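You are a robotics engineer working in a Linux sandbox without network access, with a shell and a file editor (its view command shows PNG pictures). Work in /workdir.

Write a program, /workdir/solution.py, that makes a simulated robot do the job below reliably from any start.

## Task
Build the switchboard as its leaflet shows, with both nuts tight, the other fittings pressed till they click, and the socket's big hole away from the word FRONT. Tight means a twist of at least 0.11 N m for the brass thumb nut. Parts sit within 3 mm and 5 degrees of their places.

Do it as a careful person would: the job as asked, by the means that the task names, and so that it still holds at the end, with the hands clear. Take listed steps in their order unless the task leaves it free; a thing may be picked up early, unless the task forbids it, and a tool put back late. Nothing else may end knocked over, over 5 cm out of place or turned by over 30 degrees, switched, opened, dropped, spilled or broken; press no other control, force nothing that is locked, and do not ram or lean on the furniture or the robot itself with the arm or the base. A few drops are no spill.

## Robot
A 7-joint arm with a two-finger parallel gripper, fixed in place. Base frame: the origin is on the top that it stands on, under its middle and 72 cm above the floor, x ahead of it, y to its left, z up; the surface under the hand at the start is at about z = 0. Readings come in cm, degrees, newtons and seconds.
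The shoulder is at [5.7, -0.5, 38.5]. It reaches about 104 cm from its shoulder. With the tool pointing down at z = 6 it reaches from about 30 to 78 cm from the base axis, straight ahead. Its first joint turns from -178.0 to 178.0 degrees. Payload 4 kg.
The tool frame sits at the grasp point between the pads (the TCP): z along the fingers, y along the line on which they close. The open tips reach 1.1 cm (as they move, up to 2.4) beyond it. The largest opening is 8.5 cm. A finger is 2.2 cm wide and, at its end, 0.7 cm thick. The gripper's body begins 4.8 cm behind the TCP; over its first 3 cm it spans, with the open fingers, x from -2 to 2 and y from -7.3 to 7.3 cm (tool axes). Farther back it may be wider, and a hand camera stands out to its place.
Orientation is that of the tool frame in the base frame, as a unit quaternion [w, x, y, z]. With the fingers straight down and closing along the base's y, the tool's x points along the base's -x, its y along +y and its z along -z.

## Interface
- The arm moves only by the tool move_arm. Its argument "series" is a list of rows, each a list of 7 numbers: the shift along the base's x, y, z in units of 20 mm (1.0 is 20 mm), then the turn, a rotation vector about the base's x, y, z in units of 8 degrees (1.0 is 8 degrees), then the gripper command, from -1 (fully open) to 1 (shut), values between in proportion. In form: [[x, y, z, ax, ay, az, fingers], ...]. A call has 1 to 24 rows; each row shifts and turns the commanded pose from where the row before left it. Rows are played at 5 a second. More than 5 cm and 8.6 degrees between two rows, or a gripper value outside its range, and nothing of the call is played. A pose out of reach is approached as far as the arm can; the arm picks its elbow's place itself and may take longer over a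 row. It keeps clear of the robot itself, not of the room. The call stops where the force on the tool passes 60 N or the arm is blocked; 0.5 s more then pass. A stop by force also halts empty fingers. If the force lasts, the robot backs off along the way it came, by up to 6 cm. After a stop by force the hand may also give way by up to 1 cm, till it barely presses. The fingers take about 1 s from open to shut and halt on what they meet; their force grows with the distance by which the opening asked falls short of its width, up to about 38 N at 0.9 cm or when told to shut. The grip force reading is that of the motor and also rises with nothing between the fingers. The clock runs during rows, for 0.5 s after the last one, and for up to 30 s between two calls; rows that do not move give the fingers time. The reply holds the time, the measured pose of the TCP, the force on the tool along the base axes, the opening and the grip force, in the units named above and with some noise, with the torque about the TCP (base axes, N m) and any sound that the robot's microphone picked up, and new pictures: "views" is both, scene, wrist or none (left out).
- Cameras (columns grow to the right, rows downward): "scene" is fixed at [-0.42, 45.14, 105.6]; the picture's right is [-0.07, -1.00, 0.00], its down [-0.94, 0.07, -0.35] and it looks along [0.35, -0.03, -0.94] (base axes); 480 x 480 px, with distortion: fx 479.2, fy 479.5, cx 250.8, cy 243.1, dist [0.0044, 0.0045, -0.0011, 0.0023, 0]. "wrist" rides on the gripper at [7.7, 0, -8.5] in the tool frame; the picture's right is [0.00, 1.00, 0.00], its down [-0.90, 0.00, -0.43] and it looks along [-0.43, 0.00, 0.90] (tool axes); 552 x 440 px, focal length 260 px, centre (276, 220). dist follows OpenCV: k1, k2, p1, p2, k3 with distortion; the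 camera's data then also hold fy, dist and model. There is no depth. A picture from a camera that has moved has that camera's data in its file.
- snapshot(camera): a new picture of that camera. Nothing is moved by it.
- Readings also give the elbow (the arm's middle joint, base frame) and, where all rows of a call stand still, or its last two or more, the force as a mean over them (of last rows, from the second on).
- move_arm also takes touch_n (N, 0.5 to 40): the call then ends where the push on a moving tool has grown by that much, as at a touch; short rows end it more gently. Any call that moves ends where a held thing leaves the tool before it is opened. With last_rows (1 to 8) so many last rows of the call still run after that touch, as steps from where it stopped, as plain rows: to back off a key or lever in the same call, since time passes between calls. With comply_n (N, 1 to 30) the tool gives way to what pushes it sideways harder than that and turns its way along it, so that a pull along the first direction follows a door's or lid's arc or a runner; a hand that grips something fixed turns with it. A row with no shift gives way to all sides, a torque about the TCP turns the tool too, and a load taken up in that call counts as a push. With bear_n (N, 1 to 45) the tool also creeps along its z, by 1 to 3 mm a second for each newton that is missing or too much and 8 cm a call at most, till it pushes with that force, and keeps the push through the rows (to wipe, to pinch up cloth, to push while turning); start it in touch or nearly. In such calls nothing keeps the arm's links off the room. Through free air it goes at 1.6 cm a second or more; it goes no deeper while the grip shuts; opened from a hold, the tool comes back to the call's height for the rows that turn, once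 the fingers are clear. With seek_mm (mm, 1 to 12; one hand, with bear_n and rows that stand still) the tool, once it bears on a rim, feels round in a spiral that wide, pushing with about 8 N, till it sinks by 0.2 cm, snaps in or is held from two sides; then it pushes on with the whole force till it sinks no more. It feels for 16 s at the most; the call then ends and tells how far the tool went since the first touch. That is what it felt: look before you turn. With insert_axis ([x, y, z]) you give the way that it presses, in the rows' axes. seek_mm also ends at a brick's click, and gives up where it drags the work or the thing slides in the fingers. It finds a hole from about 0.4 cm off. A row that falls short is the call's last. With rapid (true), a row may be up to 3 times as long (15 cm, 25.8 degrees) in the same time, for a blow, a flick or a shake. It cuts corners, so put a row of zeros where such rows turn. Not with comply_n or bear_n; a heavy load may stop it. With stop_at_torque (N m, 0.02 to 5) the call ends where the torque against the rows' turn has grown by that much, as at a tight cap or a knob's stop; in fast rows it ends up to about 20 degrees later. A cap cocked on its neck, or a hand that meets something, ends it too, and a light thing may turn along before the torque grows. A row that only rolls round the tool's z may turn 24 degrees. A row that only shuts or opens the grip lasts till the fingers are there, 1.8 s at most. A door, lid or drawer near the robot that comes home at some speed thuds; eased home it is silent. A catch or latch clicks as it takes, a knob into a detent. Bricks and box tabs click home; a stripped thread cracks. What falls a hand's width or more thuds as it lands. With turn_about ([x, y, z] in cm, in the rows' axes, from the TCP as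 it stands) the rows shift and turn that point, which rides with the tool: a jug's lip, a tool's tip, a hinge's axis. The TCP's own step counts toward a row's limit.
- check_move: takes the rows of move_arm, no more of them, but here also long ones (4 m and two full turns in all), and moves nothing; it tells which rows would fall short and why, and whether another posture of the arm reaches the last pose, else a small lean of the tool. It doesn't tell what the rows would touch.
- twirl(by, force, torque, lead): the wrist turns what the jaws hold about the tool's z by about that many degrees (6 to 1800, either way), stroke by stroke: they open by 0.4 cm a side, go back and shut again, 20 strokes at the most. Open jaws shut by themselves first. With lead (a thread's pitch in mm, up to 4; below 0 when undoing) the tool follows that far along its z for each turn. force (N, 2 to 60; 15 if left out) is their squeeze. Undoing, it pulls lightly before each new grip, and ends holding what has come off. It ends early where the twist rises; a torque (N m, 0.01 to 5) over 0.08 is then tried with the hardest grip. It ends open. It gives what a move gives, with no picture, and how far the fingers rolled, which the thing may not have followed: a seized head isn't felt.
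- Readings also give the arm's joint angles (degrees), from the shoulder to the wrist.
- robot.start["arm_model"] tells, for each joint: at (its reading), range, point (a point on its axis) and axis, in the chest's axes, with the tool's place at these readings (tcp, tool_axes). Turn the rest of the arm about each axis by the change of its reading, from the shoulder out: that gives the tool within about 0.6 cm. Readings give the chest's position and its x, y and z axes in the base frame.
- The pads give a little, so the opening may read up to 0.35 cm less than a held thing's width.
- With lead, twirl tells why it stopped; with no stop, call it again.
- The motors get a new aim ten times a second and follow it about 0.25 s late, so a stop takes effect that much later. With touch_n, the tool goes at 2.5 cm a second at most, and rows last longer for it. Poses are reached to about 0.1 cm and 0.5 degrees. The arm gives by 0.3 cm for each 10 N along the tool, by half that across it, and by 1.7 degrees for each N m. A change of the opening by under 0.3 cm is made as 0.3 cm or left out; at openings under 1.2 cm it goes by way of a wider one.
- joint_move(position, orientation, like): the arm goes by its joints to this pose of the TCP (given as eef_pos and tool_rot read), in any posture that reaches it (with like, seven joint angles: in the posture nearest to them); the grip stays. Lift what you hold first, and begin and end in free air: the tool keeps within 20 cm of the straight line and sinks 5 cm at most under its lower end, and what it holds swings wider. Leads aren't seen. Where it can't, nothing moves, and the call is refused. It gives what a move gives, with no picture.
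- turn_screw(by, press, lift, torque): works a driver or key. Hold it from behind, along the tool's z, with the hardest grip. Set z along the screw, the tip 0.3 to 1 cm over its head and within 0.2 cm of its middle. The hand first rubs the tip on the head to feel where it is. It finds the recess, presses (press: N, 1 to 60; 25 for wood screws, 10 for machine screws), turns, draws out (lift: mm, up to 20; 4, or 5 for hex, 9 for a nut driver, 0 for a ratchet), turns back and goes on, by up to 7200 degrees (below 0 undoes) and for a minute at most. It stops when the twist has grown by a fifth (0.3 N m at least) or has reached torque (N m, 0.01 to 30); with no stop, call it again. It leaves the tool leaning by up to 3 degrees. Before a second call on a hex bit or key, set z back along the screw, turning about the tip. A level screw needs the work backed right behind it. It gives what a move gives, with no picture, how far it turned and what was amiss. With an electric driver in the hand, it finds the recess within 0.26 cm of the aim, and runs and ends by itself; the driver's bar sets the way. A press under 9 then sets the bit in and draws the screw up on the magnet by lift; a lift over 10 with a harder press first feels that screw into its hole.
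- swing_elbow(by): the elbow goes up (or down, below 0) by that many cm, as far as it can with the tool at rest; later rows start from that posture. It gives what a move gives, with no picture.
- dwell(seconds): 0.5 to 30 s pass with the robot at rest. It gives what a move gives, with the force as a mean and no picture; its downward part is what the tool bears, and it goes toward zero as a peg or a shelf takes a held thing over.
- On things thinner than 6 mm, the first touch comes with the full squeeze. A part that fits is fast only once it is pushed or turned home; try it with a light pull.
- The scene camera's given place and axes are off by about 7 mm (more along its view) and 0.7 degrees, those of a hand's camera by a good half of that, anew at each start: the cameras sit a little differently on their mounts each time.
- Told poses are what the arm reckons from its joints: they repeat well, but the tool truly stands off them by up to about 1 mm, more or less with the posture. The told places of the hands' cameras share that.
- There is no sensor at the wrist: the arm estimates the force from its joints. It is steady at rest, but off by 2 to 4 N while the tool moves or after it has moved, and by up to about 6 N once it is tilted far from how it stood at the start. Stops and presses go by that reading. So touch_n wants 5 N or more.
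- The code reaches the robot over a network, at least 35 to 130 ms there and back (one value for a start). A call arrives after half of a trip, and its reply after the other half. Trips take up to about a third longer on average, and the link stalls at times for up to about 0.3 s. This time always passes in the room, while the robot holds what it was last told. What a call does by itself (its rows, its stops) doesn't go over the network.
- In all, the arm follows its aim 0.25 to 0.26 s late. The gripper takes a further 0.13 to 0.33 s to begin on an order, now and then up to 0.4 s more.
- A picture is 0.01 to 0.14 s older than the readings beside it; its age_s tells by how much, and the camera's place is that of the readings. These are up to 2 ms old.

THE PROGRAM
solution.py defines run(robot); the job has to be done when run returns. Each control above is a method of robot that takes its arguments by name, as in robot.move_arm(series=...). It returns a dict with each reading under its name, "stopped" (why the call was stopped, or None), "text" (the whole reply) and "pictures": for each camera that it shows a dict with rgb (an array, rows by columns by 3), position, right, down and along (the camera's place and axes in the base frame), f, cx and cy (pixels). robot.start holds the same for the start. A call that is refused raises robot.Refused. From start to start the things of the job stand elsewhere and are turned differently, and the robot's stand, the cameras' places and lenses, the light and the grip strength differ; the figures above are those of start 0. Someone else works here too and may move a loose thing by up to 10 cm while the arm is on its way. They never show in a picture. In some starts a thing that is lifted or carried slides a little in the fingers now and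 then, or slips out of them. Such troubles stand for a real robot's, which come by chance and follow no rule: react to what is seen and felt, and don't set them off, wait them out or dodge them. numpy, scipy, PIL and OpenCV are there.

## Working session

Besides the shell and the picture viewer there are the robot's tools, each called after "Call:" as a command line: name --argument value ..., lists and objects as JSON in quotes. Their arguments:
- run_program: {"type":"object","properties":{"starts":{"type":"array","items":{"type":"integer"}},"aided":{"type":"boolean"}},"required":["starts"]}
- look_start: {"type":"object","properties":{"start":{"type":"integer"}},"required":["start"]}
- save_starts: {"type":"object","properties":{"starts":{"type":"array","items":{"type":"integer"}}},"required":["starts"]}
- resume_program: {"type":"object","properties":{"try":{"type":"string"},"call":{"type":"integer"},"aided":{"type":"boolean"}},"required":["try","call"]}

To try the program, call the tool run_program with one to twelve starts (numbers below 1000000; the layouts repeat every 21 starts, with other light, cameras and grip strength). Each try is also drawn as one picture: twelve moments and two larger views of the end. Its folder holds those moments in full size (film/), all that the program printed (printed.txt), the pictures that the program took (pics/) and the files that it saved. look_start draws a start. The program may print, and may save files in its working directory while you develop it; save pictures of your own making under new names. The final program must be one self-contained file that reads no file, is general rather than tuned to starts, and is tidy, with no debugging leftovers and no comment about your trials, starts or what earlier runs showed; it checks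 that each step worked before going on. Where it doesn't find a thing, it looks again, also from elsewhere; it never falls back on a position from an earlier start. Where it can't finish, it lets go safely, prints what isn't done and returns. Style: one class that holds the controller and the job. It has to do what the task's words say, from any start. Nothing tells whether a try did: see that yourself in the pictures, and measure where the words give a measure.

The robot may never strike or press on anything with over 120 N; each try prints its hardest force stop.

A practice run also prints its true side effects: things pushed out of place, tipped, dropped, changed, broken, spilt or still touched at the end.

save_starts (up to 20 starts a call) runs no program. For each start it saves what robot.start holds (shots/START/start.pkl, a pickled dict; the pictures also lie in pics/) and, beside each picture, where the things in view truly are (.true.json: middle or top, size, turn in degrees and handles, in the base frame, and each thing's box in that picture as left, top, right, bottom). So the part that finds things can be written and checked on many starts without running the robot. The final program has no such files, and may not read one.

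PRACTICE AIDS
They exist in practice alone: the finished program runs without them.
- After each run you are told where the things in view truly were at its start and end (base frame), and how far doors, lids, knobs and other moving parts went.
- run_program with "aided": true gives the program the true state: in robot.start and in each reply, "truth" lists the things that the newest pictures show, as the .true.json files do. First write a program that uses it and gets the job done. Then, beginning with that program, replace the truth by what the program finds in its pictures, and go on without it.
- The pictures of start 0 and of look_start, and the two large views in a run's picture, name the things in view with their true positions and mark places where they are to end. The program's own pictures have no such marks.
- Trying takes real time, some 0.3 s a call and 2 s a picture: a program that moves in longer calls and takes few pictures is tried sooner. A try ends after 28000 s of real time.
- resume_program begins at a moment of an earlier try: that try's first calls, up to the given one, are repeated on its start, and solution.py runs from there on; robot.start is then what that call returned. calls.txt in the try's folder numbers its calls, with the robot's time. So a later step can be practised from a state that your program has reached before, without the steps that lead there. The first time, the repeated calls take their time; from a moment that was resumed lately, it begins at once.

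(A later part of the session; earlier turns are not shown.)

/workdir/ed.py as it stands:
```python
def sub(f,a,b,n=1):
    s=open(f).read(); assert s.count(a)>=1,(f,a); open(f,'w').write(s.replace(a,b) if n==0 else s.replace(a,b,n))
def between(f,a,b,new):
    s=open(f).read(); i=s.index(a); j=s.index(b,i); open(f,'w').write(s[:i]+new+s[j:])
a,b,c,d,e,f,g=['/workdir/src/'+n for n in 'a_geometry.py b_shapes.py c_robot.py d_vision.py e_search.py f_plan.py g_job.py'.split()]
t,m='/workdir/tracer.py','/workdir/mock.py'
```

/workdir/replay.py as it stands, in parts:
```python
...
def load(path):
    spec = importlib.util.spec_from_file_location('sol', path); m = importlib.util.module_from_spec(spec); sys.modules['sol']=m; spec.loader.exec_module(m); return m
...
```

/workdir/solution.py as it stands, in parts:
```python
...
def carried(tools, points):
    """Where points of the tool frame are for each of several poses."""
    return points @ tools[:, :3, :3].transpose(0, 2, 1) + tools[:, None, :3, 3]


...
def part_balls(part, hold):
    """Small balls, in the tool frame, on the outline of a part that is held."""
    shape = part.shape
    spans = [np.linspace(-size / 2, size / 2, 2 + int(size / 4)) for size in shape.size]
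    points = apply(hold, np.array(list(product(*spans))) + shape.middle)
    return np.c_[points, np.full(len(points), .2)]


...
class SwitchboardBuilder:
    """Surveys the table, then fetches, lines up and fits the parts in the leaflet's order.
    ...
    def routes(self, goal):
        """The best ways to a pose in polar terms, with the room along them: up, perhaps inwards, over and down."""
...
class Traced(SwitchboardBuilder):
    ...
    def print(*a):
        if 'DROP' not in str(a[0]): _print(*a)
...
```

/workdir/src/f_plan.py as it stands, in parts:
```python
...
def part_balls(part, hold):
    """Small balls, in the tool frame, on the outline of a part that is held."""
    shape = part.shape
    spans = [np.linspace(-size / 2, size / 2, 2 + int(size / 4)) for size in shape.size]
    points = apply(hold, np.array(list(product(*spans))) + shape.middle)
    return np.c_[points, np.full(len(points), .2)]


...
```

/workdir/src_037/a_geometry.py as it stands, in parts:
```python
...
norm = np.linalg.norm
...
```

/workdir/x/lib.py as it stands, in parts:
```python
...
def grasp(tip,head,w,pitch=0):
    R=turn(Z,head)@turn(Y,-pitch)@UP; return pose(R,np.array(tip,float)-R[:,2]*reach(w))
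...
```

```bash
cd /workdir; sed -n 1,470p src/g_job.py
```

```text
# ---------------------------------------------------------------------------------------------
# The controller and the job

ATTEMPTS = 8
WORK_RADIUS = 55
ASSEMBLY_SPREAD = (.3, .3, .06, .05, .05, .6)
HOLD_SPREAD = (.15, .06, .1, .4, 1.5, .6)


class SwitchboardBuilder:
    """Surveys the table, then fetches, lines up and fits the parts in the leaflet's order.

    A step that goes wrong raises a RuntimeError; the hand is then freed and the step begun again.
    """

    def __init__(self, robot):
        self.robot = robot
        self.reply = robot.start
        self.aim = self.tool = self.measured_pose()
        self.opening = OPEN
        self.lens, self.wood = np.eye(4), None
        self.free = blank_map()
        self.distances = distances_of(self.free)
        self.base = self.grid = self.held = self.grasp = self.lost = None
        self.loose, self.hints, self.decoys, self.blocks = [], [], [], []
        self.refused = np.zeros((0, 4, 4))
        self.steps = list(LEAFLET)
        self.module_widths = []
        self.clicks = self.pops = 0

    # ----- Talking to the robot

    def measured_pose(self):
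        w, x, y, z = self.reply['tool_rot']
        return pose(Rotation.from_quat([x, y, z, w]).as_matrix(), self.reply['eef_pos'])

    def height_over(self, frame):
        return self.tool[2, 3] - frame[2, 3]

    def call(self, control, **arguments):
        """Runs a control, and notes where the tool is, what was heard and whether the part is still held."""
        self.reply = getattr(self.robot, control)(**arguments)
        self.tool = self.measured_pose()
        text = self.reply['text']
        self.listen(text)
        if self.reply['stopped'] or 'out of reach' in text or control != 'move_arm' or 'bear_n' in arguments:
            self.aim = self.tool
        if self.held:
            self.held.pose = self.tool @ self.grasp.hold
            if self.reply['grip_width'] < .5 * self.grasp.width or 'left the tool' in (self.reply['stopped'] or ''):
                self.lost, self.held = self.held, None
                raise RuntimeError(f'the {self.lost.kind} slipped out of the fingers')
        return not self.reply['stopped'] and 'out of reach' not in text

    def listen(self, text):
        """Counts the catches that have taken, and those that have let go again."""
        sounds = ' '.join(line for line in text.split('\n') if line.startswith('heard'))
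        self.clicks += sounds.count('snap') + sounds.count('click')
        self.pops += sounds.count('pop')

    def rows_to(self, path, step=4.9, angle=8.5):
        rows, start = [], self.aim
        fingers = float(np.clip(1 - 2 * self.opening / OPEN, -1, 1))
        for end, length in zip(path, np.broadcast_to(step, len(path))):
            shift, rotation = end[:3, 3] - start[:3, 3], turn_between(start, end)
            count = int(np.ceil(max(norm(shift) / length, norm(rotation) / angle, 1e-6)))
            rows += [[*(shift / count / 2).tolist(), *(rotation / count / 8).tolist(), fingers]] * count
            start = end
        return rows

    def move(self, path, step=4.9, rest=0, look=False, **guards):
        """Moves the tool along some poses and rests for some rows; tells whether it got to the end."""
        rows = self.rows_to([*path, *[path[-1]] * (3 if look else rest)], step if np.isscalar(step) else
                            [*step, *[1] * (3 if look else rest)])
        self.aim = path[-1]
        for first in range(0, len(rows), 24):
            views = {'views': 'wrist'} if look and first + 24 >= len(rows) else {}
            if not self.call('move_arm', series=rows[first:first + 24], **views, **guards):
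                return False
        return True

    def set_fingers(self, opening):
        self.opening = opening
        self.move([self.aim], rest=2)

    def settle(self, goal):
        """Brings the tool's measured pose, not just its aim, to a goal."""
        self.move([goal], step=1.2, rest=2)
        if not within(self.tool, shifted(goal, Z * self.height_over(goal)), .03, .2):
            self.move([goal @ inv(self.tool) @ self.aim], step=1.2, rest=2)

    def picture(self):
        """The picture of the last call, or else a new one."""
        if 'wrist' not in self.reply.get('pictures', {}):
            self.move([self.aim], look=True)
        return develop(self.reply['pictures']['wrist'], self.tool, self.reply['grip_width'], self.lens, self.wood)

    def in_reach(self, path):
        picked = np.unique(np.linspace(0, len(path) - 1, 22).round().astype(int))
        rows = self.rows_to([path[index] for index in picked], 99, 179)
        text = self.robot.check_move(series=rows)['text']
        self.listen(text)
        return 'every row is in reach' in text

    # ----- Getting about

    def roots(self):
        return [root for root in (self.base, self.grid) if root]

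    def assembly(self):
        return [member for root in self.roots() for member in [root, *root.riders]]

    def scenery(self, but=None):
        return [thing for thing in self.assembly() + self.loose if thing is not but]

    def room(self, tools, opening, but=None, load=np.zeros((0, 4))):
        return clearance(tools, opening, self.distances, self.scenery(but) + self.blocks, load)

    def room_on(self, path):
        """The room along a path for the hand as it is now, with the table counted in."""
        load = part_balls(self.held, self.grasp.hold) if self.held else np.zeros((0, 4))
        opening = self.grasp.width if self.held else max(self.opening, self.reply['grip_width'])
        lowest = np.minimum(table_room(path, opening), carried(path, load[:, :3])[..., 2].min(1, initial=99))
        return np.minimum(self.room(path, opening, load=load), np.minimum(lowest, path[:, 2, 3] - 2) + .5)

    def effort(self, tools):
        """The strain of some poses, raised near those that have turned out to be out of reach."""
        apart = norm((tools[:, None] - self.refused) * [1.6, 1.6, 1.6, .25], axis=(2, 3))
        return strain(tools) + 80 * np.exp(-apart).sum(1)

    def whereabouts(self):
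        """The aim in polar terms, with the twist counted as far round as the joints have gone."""
        here, joints = polar(self.aim[None])[0], self.reply['joint angles']
        here[5] += 360 * round((joints[4] + joints[6] - here[5]) / 360)
        return here

    def routes(self, goal):
        """The best ways to a pose in polar terms, with the room along them: up, perhaps inwards, over and down."""
        ends = np.array([self.whereabouts(), goal])
        pulls = [np.outer(which, pull) for which in ((1, 0), (0, 1), (1, 1))
                 for pull in ((0, -10), (0, -22), (9, -14), (-9, -14), (0, 8))]
        highest, options, routes = ends[:, 2].max(), [], []
        for floor, rise, pair in product((0, highest), (0, 3, 7, 13, 24), [np.zeros((2, 2)), *pulls]):
            tops = ends.copy()
            tops[:, 2] = np.minimum(np.maximum(ends[:, 2], floor) + rise, max(highest, 36))
            corners = np.array([ends[0], tops[0], *(tops + np.c_[pair, np.zeros((2, 4))]), tops[1], ends[1]])
            options.append((norm(np.diff(corners[:, :3], axis=0), axis=1).sum() / 4, corners))
        for length, corners in sorted(options, key=lambda option: option[0]):
            if len(routes) > 2 and length > routes[0][0] + 4:
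                break
            path = trace(corners)
            room = self.room_on(path)
            away = norm(path[:, None, :3, 3] - path[[0, -1], :3, 3], axis=2)
            lack = np.minimum((room[[0, -1]] + .25 * away).min(1), 2.5) - room
            cost = length + 10 * (np.maximum(lack, 0) ** 2).sum() + 100 * (strain(path[1:]) >= 50).sum()
            routes = sorted(routes + [(cost, path, room)], key=lambda route: route[0])
        return [route[1:] for route in routes[:12] if route[0] < routes[0][0] + 40]

    def raise_elbow(self):
        """Brings the elbow back up when it has drifted aside, unless that would straighten the wrist."""
        sunk = forearm(self.aim[None])[1][0, 2] - self.reply['elbow'][2]
        if sunk > 2 and droop(self.aim[None])[0] > 15 and self.reply['joint angles'][5] > 0:
            self.call('swing_elbow', by=40)

    def unwind(self):
        """Brings the arm into its plain posture; tells whether it was out of it."""
        _, _, swivel, _, roll, bend, _ = self.reply['joint angles']
        if max(abs(swivel), abs(roll)) < 12 and bend > 25:
            return False
        azimuth, *_, twist = self.whereabouts()
        azimuth = np.clip(azimuth, -85, 85)
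        stages = from_polar(np.array([[azimuth, radius, height, 0, 0, np.clip(twist, -120, 120)]
                                      for radius, height in ((42, 16), (36, 16), (48, 16), (40, 28))]))
        low = stages[:3][self.room_on(stages[:3]) > 2.5]
        for stage in [*low[:1], stages[3]]:
            if self.follow_route(stage):
                self.call('swing_elbow', by=40)
                return True
        self.move(self.routes(np.array([azimuth, 28, 31, 0, -29, twist]))[0][0])
        x, y, z, w = Rotation.from_matrix(self.aim[:3, :3]).as_quat()
        with suppress(self.robot.Refused):
            self.call('joint_move', position=self.aim[:3, 3].tolist(), orientation=[w, x, y, z],
                      like=[float(angle) for angle in (azimuth, 8, 0, 128, 0, 15, wrap(twist))])
        return True

    def follow_route(self, goal, then=(), look=False):
        """Takes the best route that suits the arm's joints as they are; tells whether there is one."""
        routes = self.routes(polar(goal[None])[0])
        costs = []
        for path, _ in routes:
            if min(costs, default=np.inf) > len(costs) or len(costs) < 3:
                costs.append(posture_cost(self.reply['joint angles'], np.array([*path, *then]), self.distances))
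        for index in np.argsort(costs + np.arange(len(costs)))[:3]:
            path, room = routes[index]
            if costs[index] < 50 and self.in_reach([*path, *then]):
                if not self.move(path, np.where(room < 1.5, 2.5, 4.9), look=look):
                    raise RuntimeError('the arm was stopped on its way')
                return True
        return False

    def travel(self, goal, then=(), look=False):
        """Goes round the obstacles to a pose from which some further poses are in reach; tells whether it could."""
        self.raise_elbow()
        if self.follow_route(goal, then, look) or (self.unwind() and self.follow_route(goal, then, look)):
            return True
        self.refused = np.array([*self.refused, [goal, *then][bool(then)]])
        return False

    def look_from(self, eye, point, heading=None):
        """Takes a picture of a point from as near to an eye's place, and to a heading, as there is room."""
        tools, costs = [], []
        inward = (SHOULDER - point) * [1, 1, 0] / norm((SHOULDER - point)[:2])
        for turned, pitch, rise, pull in product(range(0, 360, 30), (0, 20, 40, 60), (0, 7, 15), (0, 8, 18, 30, -10)):
            axes = tool_axes(turned, pitch)
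            place = eye + Z * rise + inward * pull
            ray = (point - place) @ axes
            if ray[2] > 0 and -.55 < ray[0] / ray[2] < .1 and abs(ray[1]) < .6 * ray[2]:
                tools.append(pose(axes, place - axes @ CAMERA))
                costs.append(rise + 1.5 * abs(pull) + (0 if heading is None else abs(wrap(turned - heading)) / 8))
        tools = np.array(tools)
        costs += (squeeze_cost(np.minimum(self.room(tools, OPEN), tools[:, 2, 3] - 9), 3)
                  + norm((polar(tools) - self.whereabouts())[:, 3:], axis=1) / 40)
        self.opening = OPEN
        for _ in range(8):
            if self.travel(tools[(costs + self.effort(tools)).argmin()], look=True):
                return self.picture()
        raise RuntimeError('a view is out of reach')

    # ----- Finding the parts

    def look_around(self, offset):
        """Takes pictures of the table from an outer and an inner arc; a view that is barred is tried again later."""
        scene = self.robot.start['pictures']['scene']
        middle = bearing(scene['position'] - scene['along'] * scene['position'][2] / scene['along'][2] - SHOULDER)
        azimuths = np.linspace(max(middle + offset - 62, -92), min(middle + offset + 54, 92), 4)
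        if self.whereabouts()[0] > azimuths.mean():
            azimuths = azimuths[::-1]
        goals, pictures = [], []
        for radius, height, pitch, arc in ((47, 44, 33, azimuths), (36, 41, 5, azimuths[::-1])):
            for azimuth in arc:
                axes = tool_axes(azimuth, pitch)
                eye = SHOULDER * [1, 1, 0] + turn(Z * azimuth) @ [radius, 0, height]
                goals.append(polar(pose(axes, eye - axes @ CAMERA)[None])[0])
        self.move([shifted(self.aim, Z * max(0, 33 - self.aim[2, 3]))])
        for goal in goals:
            if self.move(trace(np.array([self.whereabouts(), goal])), look=True):
                pictures.append(self.picture())
            elif len(goals) < 14:
                goals.append(goal)
        return pictures or [self.picture()]

    def survey(self, attempt):
        """Looks over the table, measures the base and lists the parts."""
        pictures = self.look_around(offset=(0, -18, 18, -60, 60)[attempt % 5])
        self.wood = table_tone(np.vstack([tones_of(picture.rgb)[::2, ::2] for picture in pictures]))
        pictures = [develop(picture.shot, picture.tool, picture.opening, self.lens, self.wood) for picture in pictures]
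        long_parts = []
        for kind in LONG:
            long_parts += filter(None, [find_long(kind, pictures, long_parts, SHOULDER + 20 * X, 62)])
        long_parts = [part for part in long_parts if part.trust > LIKELY / 2]
        if not long_parts or long_parts[0].kind != 'base':
            raise RuntimeError('the base is not in sight')
        self.base, *self.loose = long_parts
        self.calibrate(pictures, (5, 4, 3, 2))
        self.update_map(pictures)
        self.calibrate(pictures + self.study_base(), (4, 3, 2, 2))
        self.take_stock(pictures, middle_of(self.base), WORK_RADIUS + 10)
        clear_over_leaflet(self.free, self.base.pose)
        self.distances = distances_of(self.free)

    def calibrate(self, pictures, reaches):
        """Finds how the camera sits on the hand, from the edges of the long parts."""
        self.lens = fit_edges(pictures, self.scenery(), ON_TABLE, reaches=reaches, lens=self.lens)
        for picture in pictures:
            mount(picture, self.lens)

    def update_map(self, pictures):
        for picture in pictures:
            carve(self.free, picture, self.scenery())
        self.distances = distances_of(self.free)

    def study_base(self):
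        """Looks at the base from both sides, and turns its frame so that FRONT is at the front."""
        pictures = []
        for attempt in range(3):
            frame = self.base.pose
            ends = sorted((1, -1), key=lambda end: -self.aim[:3, 0] @ frame[:3, 0] * end)
            for end, side in zip(ends, (1, -1) if attempt % 2 else (-1, 1)):
                eye = apply(frame, [5 * end, (7 + 2 * attempt) * side, 23])
                pictures.append(self.look_from(eye, middle_of(self.base), bearing(frame[:3, 0] * end)))
            self.follow_assembly(pictures[-2:])
            front, back = np.nan_to_num([lettering(pictures, self.base, side) for side in (-1, 1)], nan=.2)
            if abs(front - back) > .12:
                if back > front:
                    self.base.pose = self.base.pose @ level(0, 0, 0, 180)
                return pictures
        raise RuntimeError('the word FRONT is not in sight')

    def missing(self, kind):
        """How many parts of a kind's family are still needed but not found."""
        family = family_of(kind)
        return sum(step[0] in family for step in self.steps) - sum(part.kind in family for part in self.loose)

    def on_table(self, point):
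        """Whether bare table has been seen next to a point that the arm can get to."""
        column, row = np.rint(cell_of(point)).astype(int)
        bare = self.free[0, max(row - 9, 0):row + 10, max(column - 9, 0):column + 10].sum()
        return abs(bearing(point - SHOULDER)) < 110 and bare > 40

    def beside_assembly(self, part):
        return distance_to(self.assembly(), middle_of(part)[None])[0] < 2.5

    def take_stock(self, pictures, centre, radius, tumbled=False):
        """Adds the missing parts that some pictures show near a place; doubtful ones are kept as hints."""
        found = [find_long(kind, pictures, self.scenery(), centre, min(radius, 60), tumbled)
                 for kind in LONG[1:] if self.missing(kind) > 0]
        kinds = [kind for kind in HANDLING if kind not in LONG and self.missing(kind) > 0]
        if kinds:
            self.update_map(pictures)
            plain = [unexplained(picture, self.scenery()) for picture in pictures]
            close = [unexplained(picture, self.scenery(), bare=ANY) & over_table(picture, self.free)
                     for picture in pictures if tumbled]
            found += [identify(pictures, masks, self.scenery(), spot, kinds, tumbled)
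                      for masks in filter(None, (plain, close))
                      for spot in find_spots(pictures, masks, centre, radius) if self.on_table(spot)]
        found = [part for part in found if part and not stands_at(self.blocks, part)]
        for part in found:
            part.trust -= max(norm(middle_of(part) - middle_of(self.base)) - WORK_RADIUS, 0) / 20
        for part in sorted(found, key=lambda part: -part.trust):
            dismissed = sum(stands_at([decoy], part) for decoy in self.decoys) > 2 * self.beside_assembly(part)
            if not stands_at(self.loose, part) and (part.trust > SURE or not dismissed):
                if part.trust > LIKELY and self.missing(part.kind) > 0:
                    self.loose.append(part)
                elif part.trust > 0 and not stands_at(self.hints, part):
                    self.hints.append(part)
        self.update_map(pictures)

    def forget(self, part):
        self.loose = [other for other in self.loose if other is not part]

    def candidates(self, kind):
        """The loose parts that may be of a kind, likeliest first, then nearest to the hand or to the nut's stud."""
        near = apply(self.base.pose, X * self.steps[0][1]) if kind == 'nut' else self.aim[:3, 3]
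        parts = [part for part in self.loose
                 if part.kind == kind or (part.kind in family_of(kind) and part.pose[2, 2] < .9)]
        return sorted(parts, key=lambda part: (part.kind != kind, part.pose[2, 2] < .9, norm(middle_of(part) - near)))

    def search(self, kind, x):
        """Looks for a part where it was lost, at doubtful spots, all over the table and last on the assembly."""
        family = family_of(kind)
        if self.missing(kind) <= 0:
            self.hints = [part for part in self.loose if part.kind in family] + self.hints
            self.loose = [part for part in self.loose if part.kind not in family]
        leads = [*filter(None, [self.lost]), *[hint for hint in self.hints if hint.kind in family][:3]]
        self.lost, self.hints = None, [hint for hint in self.hints if hint.kind not in family]
        places = [middle_of(part) * [1, 1, 0] for part in leads]
        middle, first = bearing(middle_of(self.base) - SHOULDER), [*places, self.aim[:3, 3]][0]
        sweep = [SHOULDER * [1, 1, 0] + turn(Z * azimuth) @ X * radius
                 for radius, spacing in ((24, 40), (50, 26), (75, 20))
                 for azimuth in np.arange(middle - 80, middle + 81, spacing) if abs(azimuth) < 102]
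        missing = self.missing(kind)
        for place in places + sorted(filter(self.on_table, sweep), key=lambda place: norm(place - first)):
            across = turn(Z * bearing(place - SHOULDER)) @ Y
            pictures = [self.look_from(place + 28 * Z + side * across, place) for side in (-7, 7)]
            self.follow_assembly(pictures)
            self.take_stock(pictures, place, 24, tumbled=True)
            if self.missing(kind) < missing and self.candidates(kind):
                return
        if self.comb_assembly(kind, first):
            self.set_down(x)
        if not self.candidates(kind):
            raise RuntimeError(f'the {kind} is not in sight')

    def comb_assembly(self, kind, near):
        """Closes the fingers all over the assembly; tells whether they have caught a part that lies on or in it."""
        frame = self.base.pose
        least = 5.1 if kind in LONG else 1
        for rest in sorted(comb_places(kind, self.assembly()), key=lambda rest: norm(rest[:2, 3] - near[:2])):
            across = 90 * (rest[2, 3] < frame[2, 3] + RIM)
            tools = np.array([rest @ pose(tool_axes(across + heading), Z * (tip_reach(least) + .3))
                              for heading in (0, 180)])
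            tool = tools[self.effort(tools).argmin()]
            above = shifted(tool, Z * (FACE_TOP + 4 - rest[2, 3]))
            self.opening = OPEN
            if not self.travel(above, then=[tool]):
                continue
            if self.move([tool], step=.5, touch_n=10):
                self.set_fingers(0)
                if self.reply['grip_width'] > least:
                    self.held = new_thing(kind, rest)
                    self.grasp = SimpleNamespace(hold=inv(tool) @ rest, width=self.reply['grip_width'])
                    return self.move([above], step=.5)
                self.set_fingers(OPEN)
            self.move([above], step=2)
        return False

    def recognise(self, part):
        """Measures a part from close by; if it isn't there any more, looks round it and returns None."""
        pictures, others = [self.picture()], self.scenery(but=part)
        masks = [np.where(unexplained(picture, [part]), unexplained(picture, others) & over_table(picture, self.free),
                          unexplained(picture, others, bare=ANY)) for picture in pictures]
        self.forget(part)
        seen = new_thing(part.kind, part.pose, part.propped, part.revisions)
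        fit_edges(pictures, [seen], ON_TABLE, others, reaches=(7, 4, 3, 2))
        appraise(pictures, masks, seen)
        if part.kind in LONG:
            seen.trust = seen.agreement + min(seen.quality, .6) - seen.crowding
        else:
            tumbled = bool(seen.trust < SURE or (part.kind not in NARROW and part.pose[2, 2] < .9))
            rival = identify(pictures, masks, others, middle_of(part), family_of(part.kind), tumbled)
            lead = 1.3 if part.propped else 1.03 if rival and rival.kind == seen.kind else .9
            if rival and (seen.trust < LIKELY or merit(rival) > (lead + .15 * seen.revisions) * merit(seen)):
                alignment = rival.pose[:3, 2] @ seen.pose[:3, 2]
                if rival.kind in ('terminal', *ROUND) and alignment < -.7:
                    turn_over(rival)
                rival.revisions = seen.revisions + (abs(alignment) < .7)
                seen = rival
        allowance = .2 * (part.kind == 'nut') + .7 * seen.crowding * self.beside_assembly(seen)
        if seen.trust + allowance > LIKELY or (seen.agreement > .5 and stands_at(self.decoys, seen)):
            self.loose.append(read_marks(pictures, seen))
            return seen
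        self.decoys.append(part)
        missing = self.missing(part.kind)
        self.take_stock(pictures, middle_of(part), 14)
        self.lost = part if self.missing(part.kind) == missing else None
        return None

    def place_assembly(self, frames):
        """Puts the base and the grid, with all that is on them, level at two poses."""
        for root, frame, height in zip(self.roots(), frames, (0, RIM)):
            move_thing(root, level(*frame[:2, 3], height, bearing(frame[:3, 0])) @ inv(root.pose))

    def follow_assembly(self, pictures):
        """Measures the base and the grid anew, as they slide a little under the work; tells whether they are there.

        Their edges repeat along the board, so the fit is begun from several places along it.
        """
        roots = self.roots()
        before, fits = [root.pose for root in roots], []
        for slide in np.linspace(-.8, .8, 9):
            self.place_assembly([before[-1] @ level(slide, 0)] * 2)
            fit_edges(pictures, roots, ASSEMBLY_SPREAD, [self.held] if self.held else [], reaches=(5, 3, 2))
            agreement = (roots[0].agreement + 2 * roots[-1].agreement) / 3
            fits.append((agreement - .02 * abs(slide), [root.pose for root in roots]))
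        agreement, frames = max(fits, key=lambda fit: fit[0])
        self.place_assembly(frames if agreement > .4 else before)
        return agreement > .4

    # ----- Taking and setting down

    def seats(self, kind, x, hold):
        """The tool's poses that put a part, held so, home."""
        carrier = self.base if kind in ('terminal', 'grid', 'nut') else self.grid
        home = carrier.pose @ level(x, 0, HANDLING[kind].seat - carrier.pose[2, 3])
        spins = ONE_WAY if kind in NARROW else HANDLING[kind].spins
        return np.array([home @ level(0, 0, 0, spin) for spin in spins]) @ inv(hold)

    def seat_costs(self, kind, seats, opening):
        way = HANDLING[kind]
        high = level(0, 0, way.hover - way.seat + 2) @ seats
        return (np.maximum(self.effort(seats), strain(high))
                + squeeze_cost(clearance(seats, opening, self.distances, []), 2))

    def plan_grasp(self, part, x):
        """The best way to take a part: so that it can be fitted, else so that it can be set down better."""
        grasps = grasps_of(part)
        tools = np.array([grasp.tool for grasp in grasps])
        holds = np.array([grasp.hold for grasp in grasps])
        starts = np.array([backed_off(tool) for tool in tools])
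```

```bash
cd /workdir; sed -n 470,915p src/g_job.py
```

```text
        starts = np.array([backed_off(tool) for tool in tools])
        costs = np.maximum(self.effort(tools), strain(starts))
        costs[(costs >= 50) | (table_room(tools, OPEN) < .6)] = np.inf
        costs += ([grasp.pitch ** 2 / 250 + abs(grasp.skew) for grasp in grasps]
                  + norm((polar(starts) - self.whereabouts())[:, 3:], axis=1) / 30)
        onward = rest_costs(part.kind, holds, OPEN).min(1)
        for index in np.flatnonzero(costs < np.inf):
            grasp = grasps[index]
            if grasp.final:
                cost = self.seat_costs(part.kind, self.seats(part.kind, x, grasp.hold), grasp.opening).min()
                grasp.final = cost < 50
                onward[index] = cost if grasp.final else onward[index]
        costs += onward
        best = None
        for index in np.argsort(costs)[:150]:
            if costs[index] == np.inf or (best and costs[index] >= best.cost):
                break
            grasp = grasps[index]
            approach = np.array([backed_off(grasp.tool, gap) for gap in (0, 2, 4.5, STAND_OFF)])
            room = self.room(approach, grasp.opening, part).min()
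            if room < .5 and (tight := self.room(approach, grasp.opening - .8, part).min()) > room + .1:
                grasp.opening, room = grasp.opening - .8, tight
            grasp.cost = costs[index] + squeeze_cost(room) + 150 * (room < .1)
            if not best or grasp.cost < best.cost:
                best = grasp
        return best

    def fetch(self, kind, x):
        """Ends with a part of a kind held so that it can be fitted."""
        for round_ in range(1, 25):
            if self.lost or not self.candidates(kind):
                self.search(kind, x)
            part = self.candidates(kind)[0]
            if round_ % 8 == 0:
                self.forget(part)
                self.lost = part
                continue
            grasp = self.plan_grasp(part, x)
            if not grasp:
                raise RuntimeError(f'the {kind} is out of reach')
            self.opening = grasp.opening
            if not self.travel(backed_off(grasp.tool), then=[grasp.tool], look=True):
                continue
            part = self.recognise(part)
            if not any(part is other for other in self.candidates(kind)):
                continue
            grasp = self.plan_grasp(part, x)
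            near = grasp and within(self.aim, backed_off(grasp.tool), 3.5, 25)
            if near and self.in_reach([backed_off(grasp.tool, 5), grasp.tool]) and self.take(part, grasp):
                if grasp.final:
                    return
                self.set_down(x)
        raise RuntimeError(f'the {kind} could not be taken')

    def take(self, part, grasp):
        """Closes the fingers on a part and lifts it; tells whether they hold what was expected."""
        self.opening = grasp.opening
        self.move([backed_off(grasp.tool, 5)], step=2.5)
        if not self.move([grasp.tool], step=.5, touch_n=10) and not within(self.tool, grasp.tool, .3, 3):
            self.refused = np.array([*self.refused, grasp.tool])
            raise RuntimeError(f'the fingers met something on the way to the {part.kind}')
        self.set_fingers(0)
        width = self.reply['grip_width']
        across = (part.kind == 'regulator' and grasp.final and self.module_widths
                  and width > np.median(self.module_widths) + .055)
        if across or not -.4 < width - grasp.width < (.25 if grasp.final else .7):
            part.pose = part.pose @ level(0, 0, 0, 90 * bool(across))
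            self.let_go(grasp.opening)
            return False
        if part.kind in NARROW and grasp.final:
            self.module_widths.append(width)
        error = inv(self.tool) @ grasp.tool
        grasp.hold = grasp.first_hold = shifted(grasp.hold, error[:3, 3] * [1, 0, 1])
        self.forget(part)
        self.held, self.grasp = part, grasp
        raised = shifted(self.aim, .8 * Z)
        self.move([raised, backed_off(raised, 2.5 / max(-raised[2, 2], .6))], step=1.5)
        if self.height_over(grasp.tool) < 1:
            self.blocks.append(part)
            self.let_go(grasp.opening)
        return bool(self.held)

    def let_go(self, opening):
        """Opens the fingers and draws them back."""
        self.held = None
        self.set_fingers(opening)
        self.move([shifted(backed_off(self.aim, 4), 1.5 * Z)], step=2)

    def plan_set_down(self, x):
        """Where to set the held part down: on bare table, upright if it can be, and easy to take again."""
        part, hold, opening = self.held, self.grasp.hold, opening_for(self.grasp.width)
        spots = np.array([SHOULDER * [1, 1, 0] + turn(Z * azimuth) @ X * radius
                          for radius in range(30, 68, 5) for azimuth in range(-90, 91, 5)])
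        room = room_at(spots + 2 * Z, self.distances, self.scenery() + self.blocks)
        costs = (norm(spots - middle_of(part), axis=1) + norm(spots - middle_of(self.base), axis=1)) / 12
        costs += 3 * np.maximum(9 - room, 0)
        chosen = [index for index in np.argsort(costs) if room[index] > 3.5][:60 if part.kind in LONG else 25]
        rest_cost = rest_costs(part.kind, hold[None], opening)[0]
        tilt, quarters = rests_of(part.kind)[rest_cost.argmin()]
        sites = np.array([level(*spots[index], yaw) for index in chosen for yaw in range(0, 360, 20)])
        tools = sites @ resting(part.kind, tilt) @ inv(hold)
        frames = sites @ resting(part.kind, tilt if quarters >= 1 else UPRIGHT)
        starts = np.array([backed_off(tool, 5) for tool in tools])
        room = np.minimum(self.room(tools, opening, load=part_balls(part, hold)), self.room(starts, opening))
        costs = (np.repeat(costs[chosen], 18) + np.maximum(self.effort(tools), strain(starts)) + squeeze_cost(room, 2.5)
                 + norm((polar(tools) - self.whereabouts())[:, 3:], axis=1) / 40)
        options, here = [], self.whereabouts()
        for _ in range(30):
            index = costs.argmin()
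            onward = self.plan_grasp(new_thing(part.kind, frames[index]), x)
            route = trace(np.array([here, here + [0, 0, 5, 0, 0, 0], *polar(np.array([starts[index], tools[index]]))]))
            awkward = min(posture_cost(self.reply['joint angles'], route, self.distances), 50) / 4
            later = (onward.cost if onward else 999) + awkward
            options.append((costs[index] + later, index))
            if later < 100 * quarters + 22 + 12 * (quarters > 0) + len(options):
                break
            costs[index % 18::18] += 2
            costs[index] = np.inf
        return tools[min(options)[1]]

    def set_down(self, x):
        """Sets the held part down on the table, and notes where it stands.

        An early touch may be a thing in the way; if it comes again elsewhere, the part hangs low in the fingers.
        """
        part, slack = self.held, 1.2
        for _ in range(12):
            place = self.plan_set_down(x)
            if not self.travel(shifted(place, 2.5 * Z), then=[place, backed_off(place, 5)]):
                continue
            self.move([shifted(place, -.1 * Z)], step=.4, touch_n=7)
            if self.height_over(place) < slack:
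                part.pose, part.propped, part.revisions = place @ self.grasp.hold, False, 0
                self.loose.append(part)
                self.let_go(opening_for(self.grasp.width))
                on_edge = part.kind in LONG and abs(part.pose[2, 2]) < .5
                if on_edge and self.move(tipping_path(part, place), step=.5, touch_n=10):
                    self.forget(part)
                    self.lost = part
                return
            slack = self.height_over(place) + .6
            self.blocks.append(new_thing('socket', level(*middle_of(part)[:2])))
            self.move([shifted(self.aim, 3 * Z)], step=1.5)
        raise RuntimeError(f'there is no place to set the {part.kind} down')

    # ----- Fitting

    def measure_hold(self, picture):
        """Measures how the part sits in the fingers, where it may have slid; tells whether it could."""
        pivot = self.tool @ pose(position=Z * (tip_reach(self.grasp.width) - .4))
        start, axes = self.tool @ self.grasp.first_hold, tool_axes(bearing(self.tool[:3, 0]))
        guesses = []
        for offset in product((0, .3, -.3), (0,), (0, .45, .9)):
            guess = new_thing(self.held.kind, shifted(start, axes @ offset))
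            fit_edges([picture], [guess], HOLD_SPREAD, axes=axes, reaches=(5, 3, 2))
            motion = inv(pivot) @ guess.pose @ inv(start) @ pivot
            aside, _, out = motion[:3, 3]
            guess.trust = guess.agreement - .38 * abs(aside) - max(-.6 * out, .33 * out) - .5 * abs(motion[0, 2])
            guesses.append(guess)
        best = max(guesses, key=lambda guess: guess.trust)
        self.held.pose, self.held.agreement, self.grasp.hold = best.pose, best.agreement, inv(self.tool) @ best.pose
        return best.agreement > .2

    def line_up(self, kind, x):
        """Brings the held part over its place, by what the camera shows of both; returns the tool's pose at home."""
        way = HANDLING[kind]
        lift = Z * (way.hover - way.seat)
        seats = self.seats(kind, x, self.grasp.hold)
        for _ in seats:
            seat = seats[(self.seat_costs(kind, seats, self.grasp.opening)
                          + np.abs(polar(seats)[:, 5] - self.whereabouts()[5]) / 40).argmin()]
            if self.travel(shifted(seat, lift), then=[seat], look=True):
                break
        else:
            raise RuntimeError(f'the place of the {kind} is out of reach')
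        for _ in range(4):
            picture = self.picture()
            if not self.measure_hold(picture):
                raise RuntimeError(f'the {kind} has shifted in the fingers')
            self.grasp.hold = inv(self.tool) @ read_marks([picture], self.held).pose
            if self.held.kind != kind or self.held.pose[2, 2] < 0:
                raise RuntimeError(f'the part in the hand is no upright {kind}')
            if not self.follow_assembly([picture]):
                self.find_assembly()
            seats = self.seats(kind, x, self.grasp.hold)
            seat = min(seats, key=lambda seat: difference(seat, self.tool)[1])
            if -seat[2, 2] < np.cos(np.radians(way.lean + 14)):
                raise RuntimeError(f'the {kind} has turned in the fingers')
            if within(self.tool, shifted(seat, lift), .5, 2.5):
                return seat
            if within(self.tool, shifted(seat, lift), 2, 30):
                self.move([shifted(seat, lift)], step=1.2, look=True)
            elif not self.travel(shifted(seat, lift), then=[seat], look=True):
                break
        raise RuntimeError(f'the {kind} could not be lined up')

    def find_assembly(self):
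        """Finds the base after it has been moved, and carries over what is on it."""
        self.move([shifted(self.aim, 14 * Z)], look=True)
        pictures, before = [self.picture()], self.base.pose
        guesses = [new_thing('base', before @ level(x, y, 0, yaw))
                   for x, y, yaw in product(range(-8, 9, 8), range(-8, 9, 8), range(-30, 31, 5))]
        masks = [unexplained(pictures[0], [self.held] if self.held else [])]
        best = max((match(pictures, masks, guesses[k:k + 13], 5)[0] for k in range(0, len(guesses), 13)),
                   key=lambda guess: guess.score)
        self.place_assembly([best.pose] * 2)
        if not (self.follow_assembly(pictures) and self.follow_assembly(pictures)):
            raise RuntimeError('the base is not where it was')

    def feel_for_place(self):
        self.move([self.aim], rest=2, bear_n=10, seek_mm=4, insert_axis=[0, 0, -1])

    def insert(self, kind, seat):
        """Lowers the part into its place, feeling for it if it meets the rim; tells whether it went in."""
        way = HANDLING[kind]
        gap = way.mouth - way.seat
        above, slack = shifted(seat, Z * (gap + .35)), min(.6 * gap, .6)
        self.move([shifted(seat, Z * self.height_over(seat))], step=1.2)
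        if not self.move([above], step=.5, touch_n=10):
            return False
        self.settle(above)
        self.move([shifted(self.aim, -Z * (gap + .5))], step=.25, touch_n=7)
        if self.height_over(seat) > slack:
            self.feel_for_place()
        return self.height_over(seat) <= slack and within(self.tool, seat, 1, 20)

    def push(self, force, depth):
        """Pushes down till the force is there, then eases off."""
        if self.move([shifted(self.aim, -Z * depth)], step=.15, touch_n=force):
            self.move([self.tool], rest=1)

    def push_in_grip(self, seat, forces):
        """Pushes the held part with growing force; tells whether it has clicked."""
        for force in forces:
            if not self.latched():
                self.push(force, self.height_over(seat) + force / 15)
        return self.latched()

    def snap_in(self, seat):
        """Pushes home a part that may be resting on a rim too low to feel; tells whether it has clicked."""
        if not self.push_in_grip(seat, (20, 28)):
            self.feel_for_place()
        return self.push_in_grip(seat, (28,))

    def latched(self):
        return self.clicks > self.pops

    def press(self, part, force):
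        """Presses on a fitted part with the finger tips; tells whether it sits in its place."""
        contact = part.pose @ part.contact
        above = shifted(contact, 3.4 * Z)
        self.opening = HANDLING[part.kind].presser
        if not within(self.aim, above, 8, 20) and not self.travel(above, then=[contact]):
            return False
        self.move([shifted(self.aim, Z * max((above - self.aim)[2, 3], 0)), above], step=2, rest=4)
        self.move([shifted(contact, -.1 * Z)], step=.4, touch_n=6)
        self.push(force, self.height_over(contact) + 2)
        height = self.height_over(contact)
        self.move([above], step=1.5)
        return abs(height) < .5

    def press_home(self, kind, seat):
        """Presses a part till it clicks, first in the grip, then from above; tells whether it is in its place."""
        part = self.held
        if kind not in SHALLOW:
            self.push_in_grip(seat, (20, 28))
        part.pose = seat @ self.grasp.hold
        part.contact = inv(part.pose) @ pressing_pose(part, seat[:3, :3])
        self.let_go(self.grasp.width + 1.2)
        seated = True
        for force in (30, 36, 40, 40):
            if not self.latched() or self.pops and force == 30:
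                seated = self.press(part, force)
        if self.pops and self.grid:
            for rank, neighbour in enumerate(reversed(self.grid.riders)):
                if not (rank and self.latched()):
                    self.press(neighbour, 30)
        return self.latched() or (seated and kind != 'knob')

    def twirl(self, way, height):
        """Turns the nut on (1) or off (-1) till the twist rises or it comes free; returns the number of turns.

        The hand creeps along the stud as it twirls, so its height is set anew every few strokes.
        """
        angle = 0
        for _ in range(8):
            self.call('twirl', by=450 * way, force=15, lead=NUT_PITCH * 10 * way, torque=.2 if way > 0 else .6)
            angle += abs(self.reply['fingers rolled'])
            if 'nothing' in (self.reply['stopped'] or ''):
                self.set_fingers(self.opening)
            elif self.reply['stopped']:
                break
            self.move([shifted(self.tool, Z * (height - self.tool[2, 3]))], rest=1)
        return angle / 360

    def surround(self, nut):
        """Brings the fingers, a little open, round a nut on its stud; returns the tool's pose."""
        self.held, width = None, self.grasp.width
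        self.set_fingers(width + .9)
        nut.pose = level(*nut.pose[:2, 3], GRID_TOP)
        start = pose(tool_axes(bearing(self.tool[:3, 0])), nut.pose[:3, 3] + Z * (.2 + tip_reach(width)))
        self.settle(start)
        return start

    def unscrew(self, nut, start, turned=0):
        """Twirls a nut off its stud; tells whether it is held. One that had only spun on is upside down."""
        if turned - self.twirl(-1, start[2, 3]) > NUT_TURNS:
            turn_over(nut)
        if abs(self.reply['grip_width'] - self.grasp.width) < .3:
            self.held, self.opening = nut, 0
            self.grasp.hold = self.grasp.first_hold = inv(start) @ nut.pose
        return bool(self.held)

    def tighten(self):
        """Lets the nut sit on its stud, and twirls it down; tells whether it got tight at the thread's end.

        A nut that binds early or never gets tight is taken off again.
        """
        nut = self.held
        start = self.surround(nut)
        turned = self.twirl(1, start[2, 3])
        tight = turned > .7 * NUT_TURNS and 'rose to the torque' in (self.reply['stopped'] or '')
        if not tight and self.unscrew(nut, start, turned):
            raise RuntimeError('the nut does not run down its stud')
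        self.let_go(self.grasp.width + 1.2)
        return tight

    def fit(self, kind, x):
        """Fits the held part and adds it to the assembly."""
        part, way = self.held, HANDLING[kind]
        part.step, part.grasp = (kind, x), self.grasp
        self.clicks = self.pops = 0
        for tries_left in (2, 1, 0):
            seat = self.line_up(kind, x)
            if self.insert(kind, seat) and (kind not in SHALLOW or self.snap_in(seat) or not tries_left):
                break
            self.move([shifted(self.aim, Z * (way.hover - way.seat - self.height_over(seat)))], step=.8)
        else:
            raise RuntimeError(f'the {kind} does not go in')
        if kind == 'grid':
            if self.height_over(seat) > .3:
                raise RuntimeError('the grid does not go down')
            self.let_go(self.grasp.width + 1.2)
            self.grid = part
            part.pose = self.base.pose @ level(0, 0, RIM)
            return
        if not (self.tighten() if kind == 'nut' else self.press_home(kind, seat)):
            self.lost = part
            raise RuntimeError(f'the {kind} is not fast')
        if kind == 'nut':
            part.pose = self.base.pose @ level(x, 0, GRID_TOP)
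        part.silent = kind != 'nut' and not self.latched()
        (self.base if kind in ('terminal', 'nut') else self.grid).riders.append(part)

    def take_off(self, part, attempt):
        """Ends with a fitted part off the assembly, and held as it was when it was fitted."""
        self.free_hand()
        grasp = self.grasp = part.grasp
        grasp.hold, self.opening = grasp.first_hold, grasp.opening
        seats = self.seats(*part.step, grasp.hold)
        choice = self.seat_costs(part.kind, seats, grasp.opening).argmin()
        if not self.travel(backed_off(seats[choice], STAND_OFF + attempt), then=[seats[choice]], look=True):
            raise RuntimeError(f'the {part.kind} is out of reach')
        self.follow_assembly([self.picture()])
        grasp.tool = self.seats(*part.step, grasp.hold)[choice]
        if not (self.unscrew(part, self.surround(part)) if part.kind == 'nut' else self.take(part, grasp)):
            raise RuntimeError(f'the {part.kind} does not come off')
        for root in self.roots():
            root.riders = [rider for rider in root.riders if rider is not part]
        self.steps.insert(0, part.step)

    def take_off_grid(self):
        """Undoes the steps back to the grid, and notes that it is upside down; tells whether it could."""
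        nuts = [rider for rider in self.base.riders if rider.kind == 'nut']
        if not all(self.persist(self.take_off, part) for part in reversed([self.grid, *nuts, *self.grid.riders])):
            return False
        turn_over(self.held)
        self.grid, self.grasp.hold = None, inv(self.tool) @ self.held.pose
        return True

    # ----- The job

    def free_hand(self, x=0):
        """Lifts the hand out of whatever it was doing, and sets down what it holds."""
        if self.aim[2, 3] < 13:
            self.move([shifted(backed_off(self.aim, 0 if self.held else 3), 3 * Z)], step=.5, touch_n=25)
        if self.held:
            self.set_down(x)

    def complete(self, kind, x, attempt):
        """Fetches and fits one part."""
        if attempt % 3 == 0:
            self.refused = self.refused[:0]
        if attempt or self.held:
            self.free_hand(x)
        self.fetch(kind, x)
        self.fit(kind, x)

    def persist(self, task, *arguments):
        """Does a task, beginning again after each setback; tells whether it got done."""
        for attempt in range(ATTEMPTS):
            try:
                task(*arguments, attempt)
                return True
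            except (RuntimeError, self.robot.Refused) as error:
                print(f'Setback: {error}.')
        return False

    def withdraw(self, attempt):
        """Leaves the hand empty and clear of the work; what can't be set down elsewhere is lowered where it is."""
        if self.held and attempt > 2:
            self.held = None
            self.move([shifted(self.aim, -Z * self.aim[2, 3])], step=.5, touch_n=7)
            self.let_go(opening_for(self.grasp.width))
        self.free_hand()
        azimuth = np.clip(self.whereabouts()[0], -80, 80)
        places = from_polar(np.array([[azimuth, radius, 28, 0, 0, 0] for radius in (42, 36, 50)]))
        if self.base and not any(self.travel(place) for place in places):
            self.move([shifted(self.aim, 5 * Z)], step=1.5)

    def assemble(self):
        """Goes through the steps. The grid looks the same upside down, but then the first fittings don't click."""
        grid_turns = 0
        while self.steps and self.persist(self.complete, *self.steps[0]):
            self.steps.pop(0)
            if self.grid and [rider.silent for rider in self.grid.riders] == [True, True] and grid_turns < 2:
                grid_turns += 1
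                if not self.take_off_grid():
                    return

    def build(self):
        """Does the job as far as it can be done, and tells how far that is."""
        if self.persist(self.survey):
            self.assemble()
        self.persist(self.withdraw)
        silent = [part.kind for part in self.assembly() if part.silent]
        if self.steps:
            print(f'Not fitted: {", ".join(kind for kind, _ in self.steps)}.')
        if silent:
            print(f'In place, but no click was heard: {", ".join(silent)}.')
        if not self.steps and not silent:
            print('The switchboard is built.')


def run(robot):
    SwitchboardBuilder(robot).build()
```

```bash
cd /workdir; cat > e61.py <<'EOF'
from ed import *
sub(f, '''    """Small balls, in the tool frame, on the outline of a part that is held."""''',
 '''    """Balls, in the tool frame, on the outline of a held part; they grow far from the hand, where it may sag."""''')
sub(f, "return np.c_[points, np.full(len(points), .2)]", "return np.c_[points, .2 + .3 * np.maximum(norm(points, axis=1) - 18, 0)]")
EOF
PYTHONPATH=. python3 e61.py; cat rr.py; cat mocks.sh; cat build.py
```

```text
import sys,pickle,copy
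from replay import *
np.set_printoptions(precision=1,suppress=True,linewidth=220)
run='runs/039_start187'; m=load(run+'/solution.py'); r=Replay(run); r.log=r.log[:69]
class B(m.Traced):
    def dump(s): pass
    def routes(s,goal):
        R=super().routes(goal)
        if r.n>=67:
            for p,room in R[:4]: print(len(p),room.min(),room)
            pickle.dump({k:v for k,v in s.__dict__.items() if k not in('robot','lines','survey','seats','missing')},open('v/st187.pkl','wb')); pickle.dump(goal,open('v/goal187.pkl','wb'))
        return R
    def move(s,path,*a,**k):
        if r.n>=68:
            load_=m.part_balls(s.held,s.grasp.hold); P=m.carried(np.array(path),load_[:,:3]); far=np.linalg.norm(load_[:,:3],axis=1).argmax()
            print('chosen',s.room_on(np.array(path))); print(P[:,far].T); print(np.array(path)[:,:3,3].T)
        return super().move(path,*a,**k)
m.Traced=B
import os; os.chdir('/workdir')
try: m.run(r)
except Done: pass
#!/bin/bash
# runs mocks two at a time
printf '%s\n' "$@" | xargs -P2 -I{} sh -c 'timeout 260 python3 mock.py {} 2>&1 | cut -c1-330 || echo "{} timeout"'
"""python3 build.py [final | drops[=kind,kind] | kinds...]"""
import os,sys
s=''.join(open('/workdir/src/'+f).read() for f in sorted(os.listdir('/workdir/src')) if f.endswith('.py'))
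A=sys.argv[1:]; FL=[a[5:].split(',') for a in A if a.startswith('flip=')]; A=[a for a in A if not a.startswith('flip=')]; D=[a for a in A if a.startswith('drops')]; A=[a for a in A if a not in D]
drops=(repr(D[0][6:].split(',')) if '=' in D[0] else 'list(HANDLING)') if D else '[]'
if A!=['final']: s+=f'\nONLY = {A!r}\nDROPS = {drops}\nFLIP = {FL and FL[0]!r}\n'+open('/workdir/tracer.py').read()
open('/workdir/solution.py','w').write(s); compile(s,'solution.py','exec'); print(len(s.split('\n')),'lines')
```

```bash
cd /workdir; python3 build.py flip=grid,cover; cat > rr2.py <<'EOF'
import pickle,numpy as np
from replay import load
np.set_printoptions(precision=1,suppress=True,linewidth=220)
import sys
m0=load('runs/039_start187/solution.py')
st=pickle.load(open('v/st187.pkl','rb')); goal=pickle.load(open('v/goal187.pkl','rb'))
m=load('solution.py')
b=m.SwitchboardBuilder.__new__(m.SwitchboardBuilder); b.__dict__.update(st)
R=b.routes(goal)
for p,room in R[:3]:
    load_=m.part_balls(b.held,b.grasp.hold); P=m.carried(np.array(p),load_[:,:3]); far=np.linalg.norm(load_[:,:3],axis=1).argmax()
    print(room); print(P[:,far].T); print(p[:,:3,3].T)
EOF
python3 rr2.py 2>&1 | tail -30
```

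```text
2247 lines
[-2.65 -2.65 -2.65 -2.65 -2.65 -2.7  -2.7  -0.64  2.3   1.69 -0.27  1.04  2.88  2.72  4.21  7.27  6.68  5.5   3.26  1.01 -0.83]
[[60.81 60.81 60.81 60.81 58.27 55.31 51.98 48.33 44.43 40.35 36.17 31.98 27.85 23.86 20.09 16.63 14.61 12.59 12.59 12.59 12.59]
 [20.37 20.37 20.37 20.37 24.42 28.71 33.16 37.72 42.29 46.82 51.24 55.47 59.47 63.19 66.58 69.61 66.16 62.71 62.71 62.71 62.71]
 [ 3.3   5.63  7.97 10.3   9.32  8.48  7.78  7.24  6.89  6.73  6.75  6.97  7.37  7.93  8.65  9.51  9.51  9.51  7.17  4.84  2.5 ]]
[[37.93 37.93 37.93 37.93 36.05 33.87 31.43 28.77 25.93 22.98 19.95 16.91 13.91 11.01  8.26  5.72  3.7   1.68  1.68  1.68  1.68]
 [ 6.    6.    6.    6.    9.27 12.7  16.23 19.82 23.41 26.96 30.41 33.74 36.89 39.84 42.55 45.   41.55 38.1  38.1  38.1  38.1 ]
 [ 6.15  8.48 10.82 13.15 13.15 13.15 13.15 13.15 13.15 13.15 13.15 13.15 13.15 13.15 13.15 13.15 13.15 13.15 10.81  8.48  6.14]]
[-2.65 -2.65 -2.65 -2.65 -2.65 -2.7  -2.7  -0.64  2.3   1.69 -0.28  1.03  2.87  2.72  4.21  7.26  6.67  5.5   3.26  1.   -0.83]
[[60.81 60.81 60.81 60.81 58.27 55.31 51.98 48.33 44.43 40.35 36.17 31.98 27.85 23.86 20.09 16.63 14.61 12.59 12.59 12.59 12.59]
 [20.37 20.37 20.37 20.37 24.42 28.71 33.16 37.72 42.29 46.82 51.24 55.47 59.47 63.19 66.58 69.61 66.16 62.71 62.71 62.71 62.71]
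 [ 3.3   5.63  7.97 10.3   9.32  8.47  7.77  7.24  6.89  6.72  6.75  6.96  7.36  7.92  8.64  9.5   9.5   9.5   7.17  4.83  2.5 ]]
[[37.93 37.93 37.93 37.93 36.05 33.87 31.43 28.77 25.93 22.98 19.95 16.91 13.91 11.01  8.26  5.72  3.7   1.68  1.68  1.68  1.68]
 [ 6.    6.    6.    6.    9.27 12.7  16.23 19.82 23.41 26.96 30.41 33.74 36.89 39.84 42.55 45.   41.55 38.1  38.1  38.1  38.1 ]
 [ 6.15  8.48 10.82 13.15 13.15 13.15 13.15 13.15 13.15 13.15 13.15 13.15 13.14 13.14 13.14 13.14 13.14 13.14 10.81  8.48  6.14]]
```

```bash
cd /workdir; FLIP="grid cover" ./mocks.sh 6 12
```

```text
The switchboard is built.
== 12 t 1122 compute 102 calls 410 pics 53 lifts 24 refusals 0 noway 0 swings 16 ['hit [ 17.93 -13.21   7.25] -0.2'] []
The switchboard is built.
== 6 t 1118 compute 108 calls 423 pics 60 lifts 24 refusals 3 noway 0 swings 15 [] []
```

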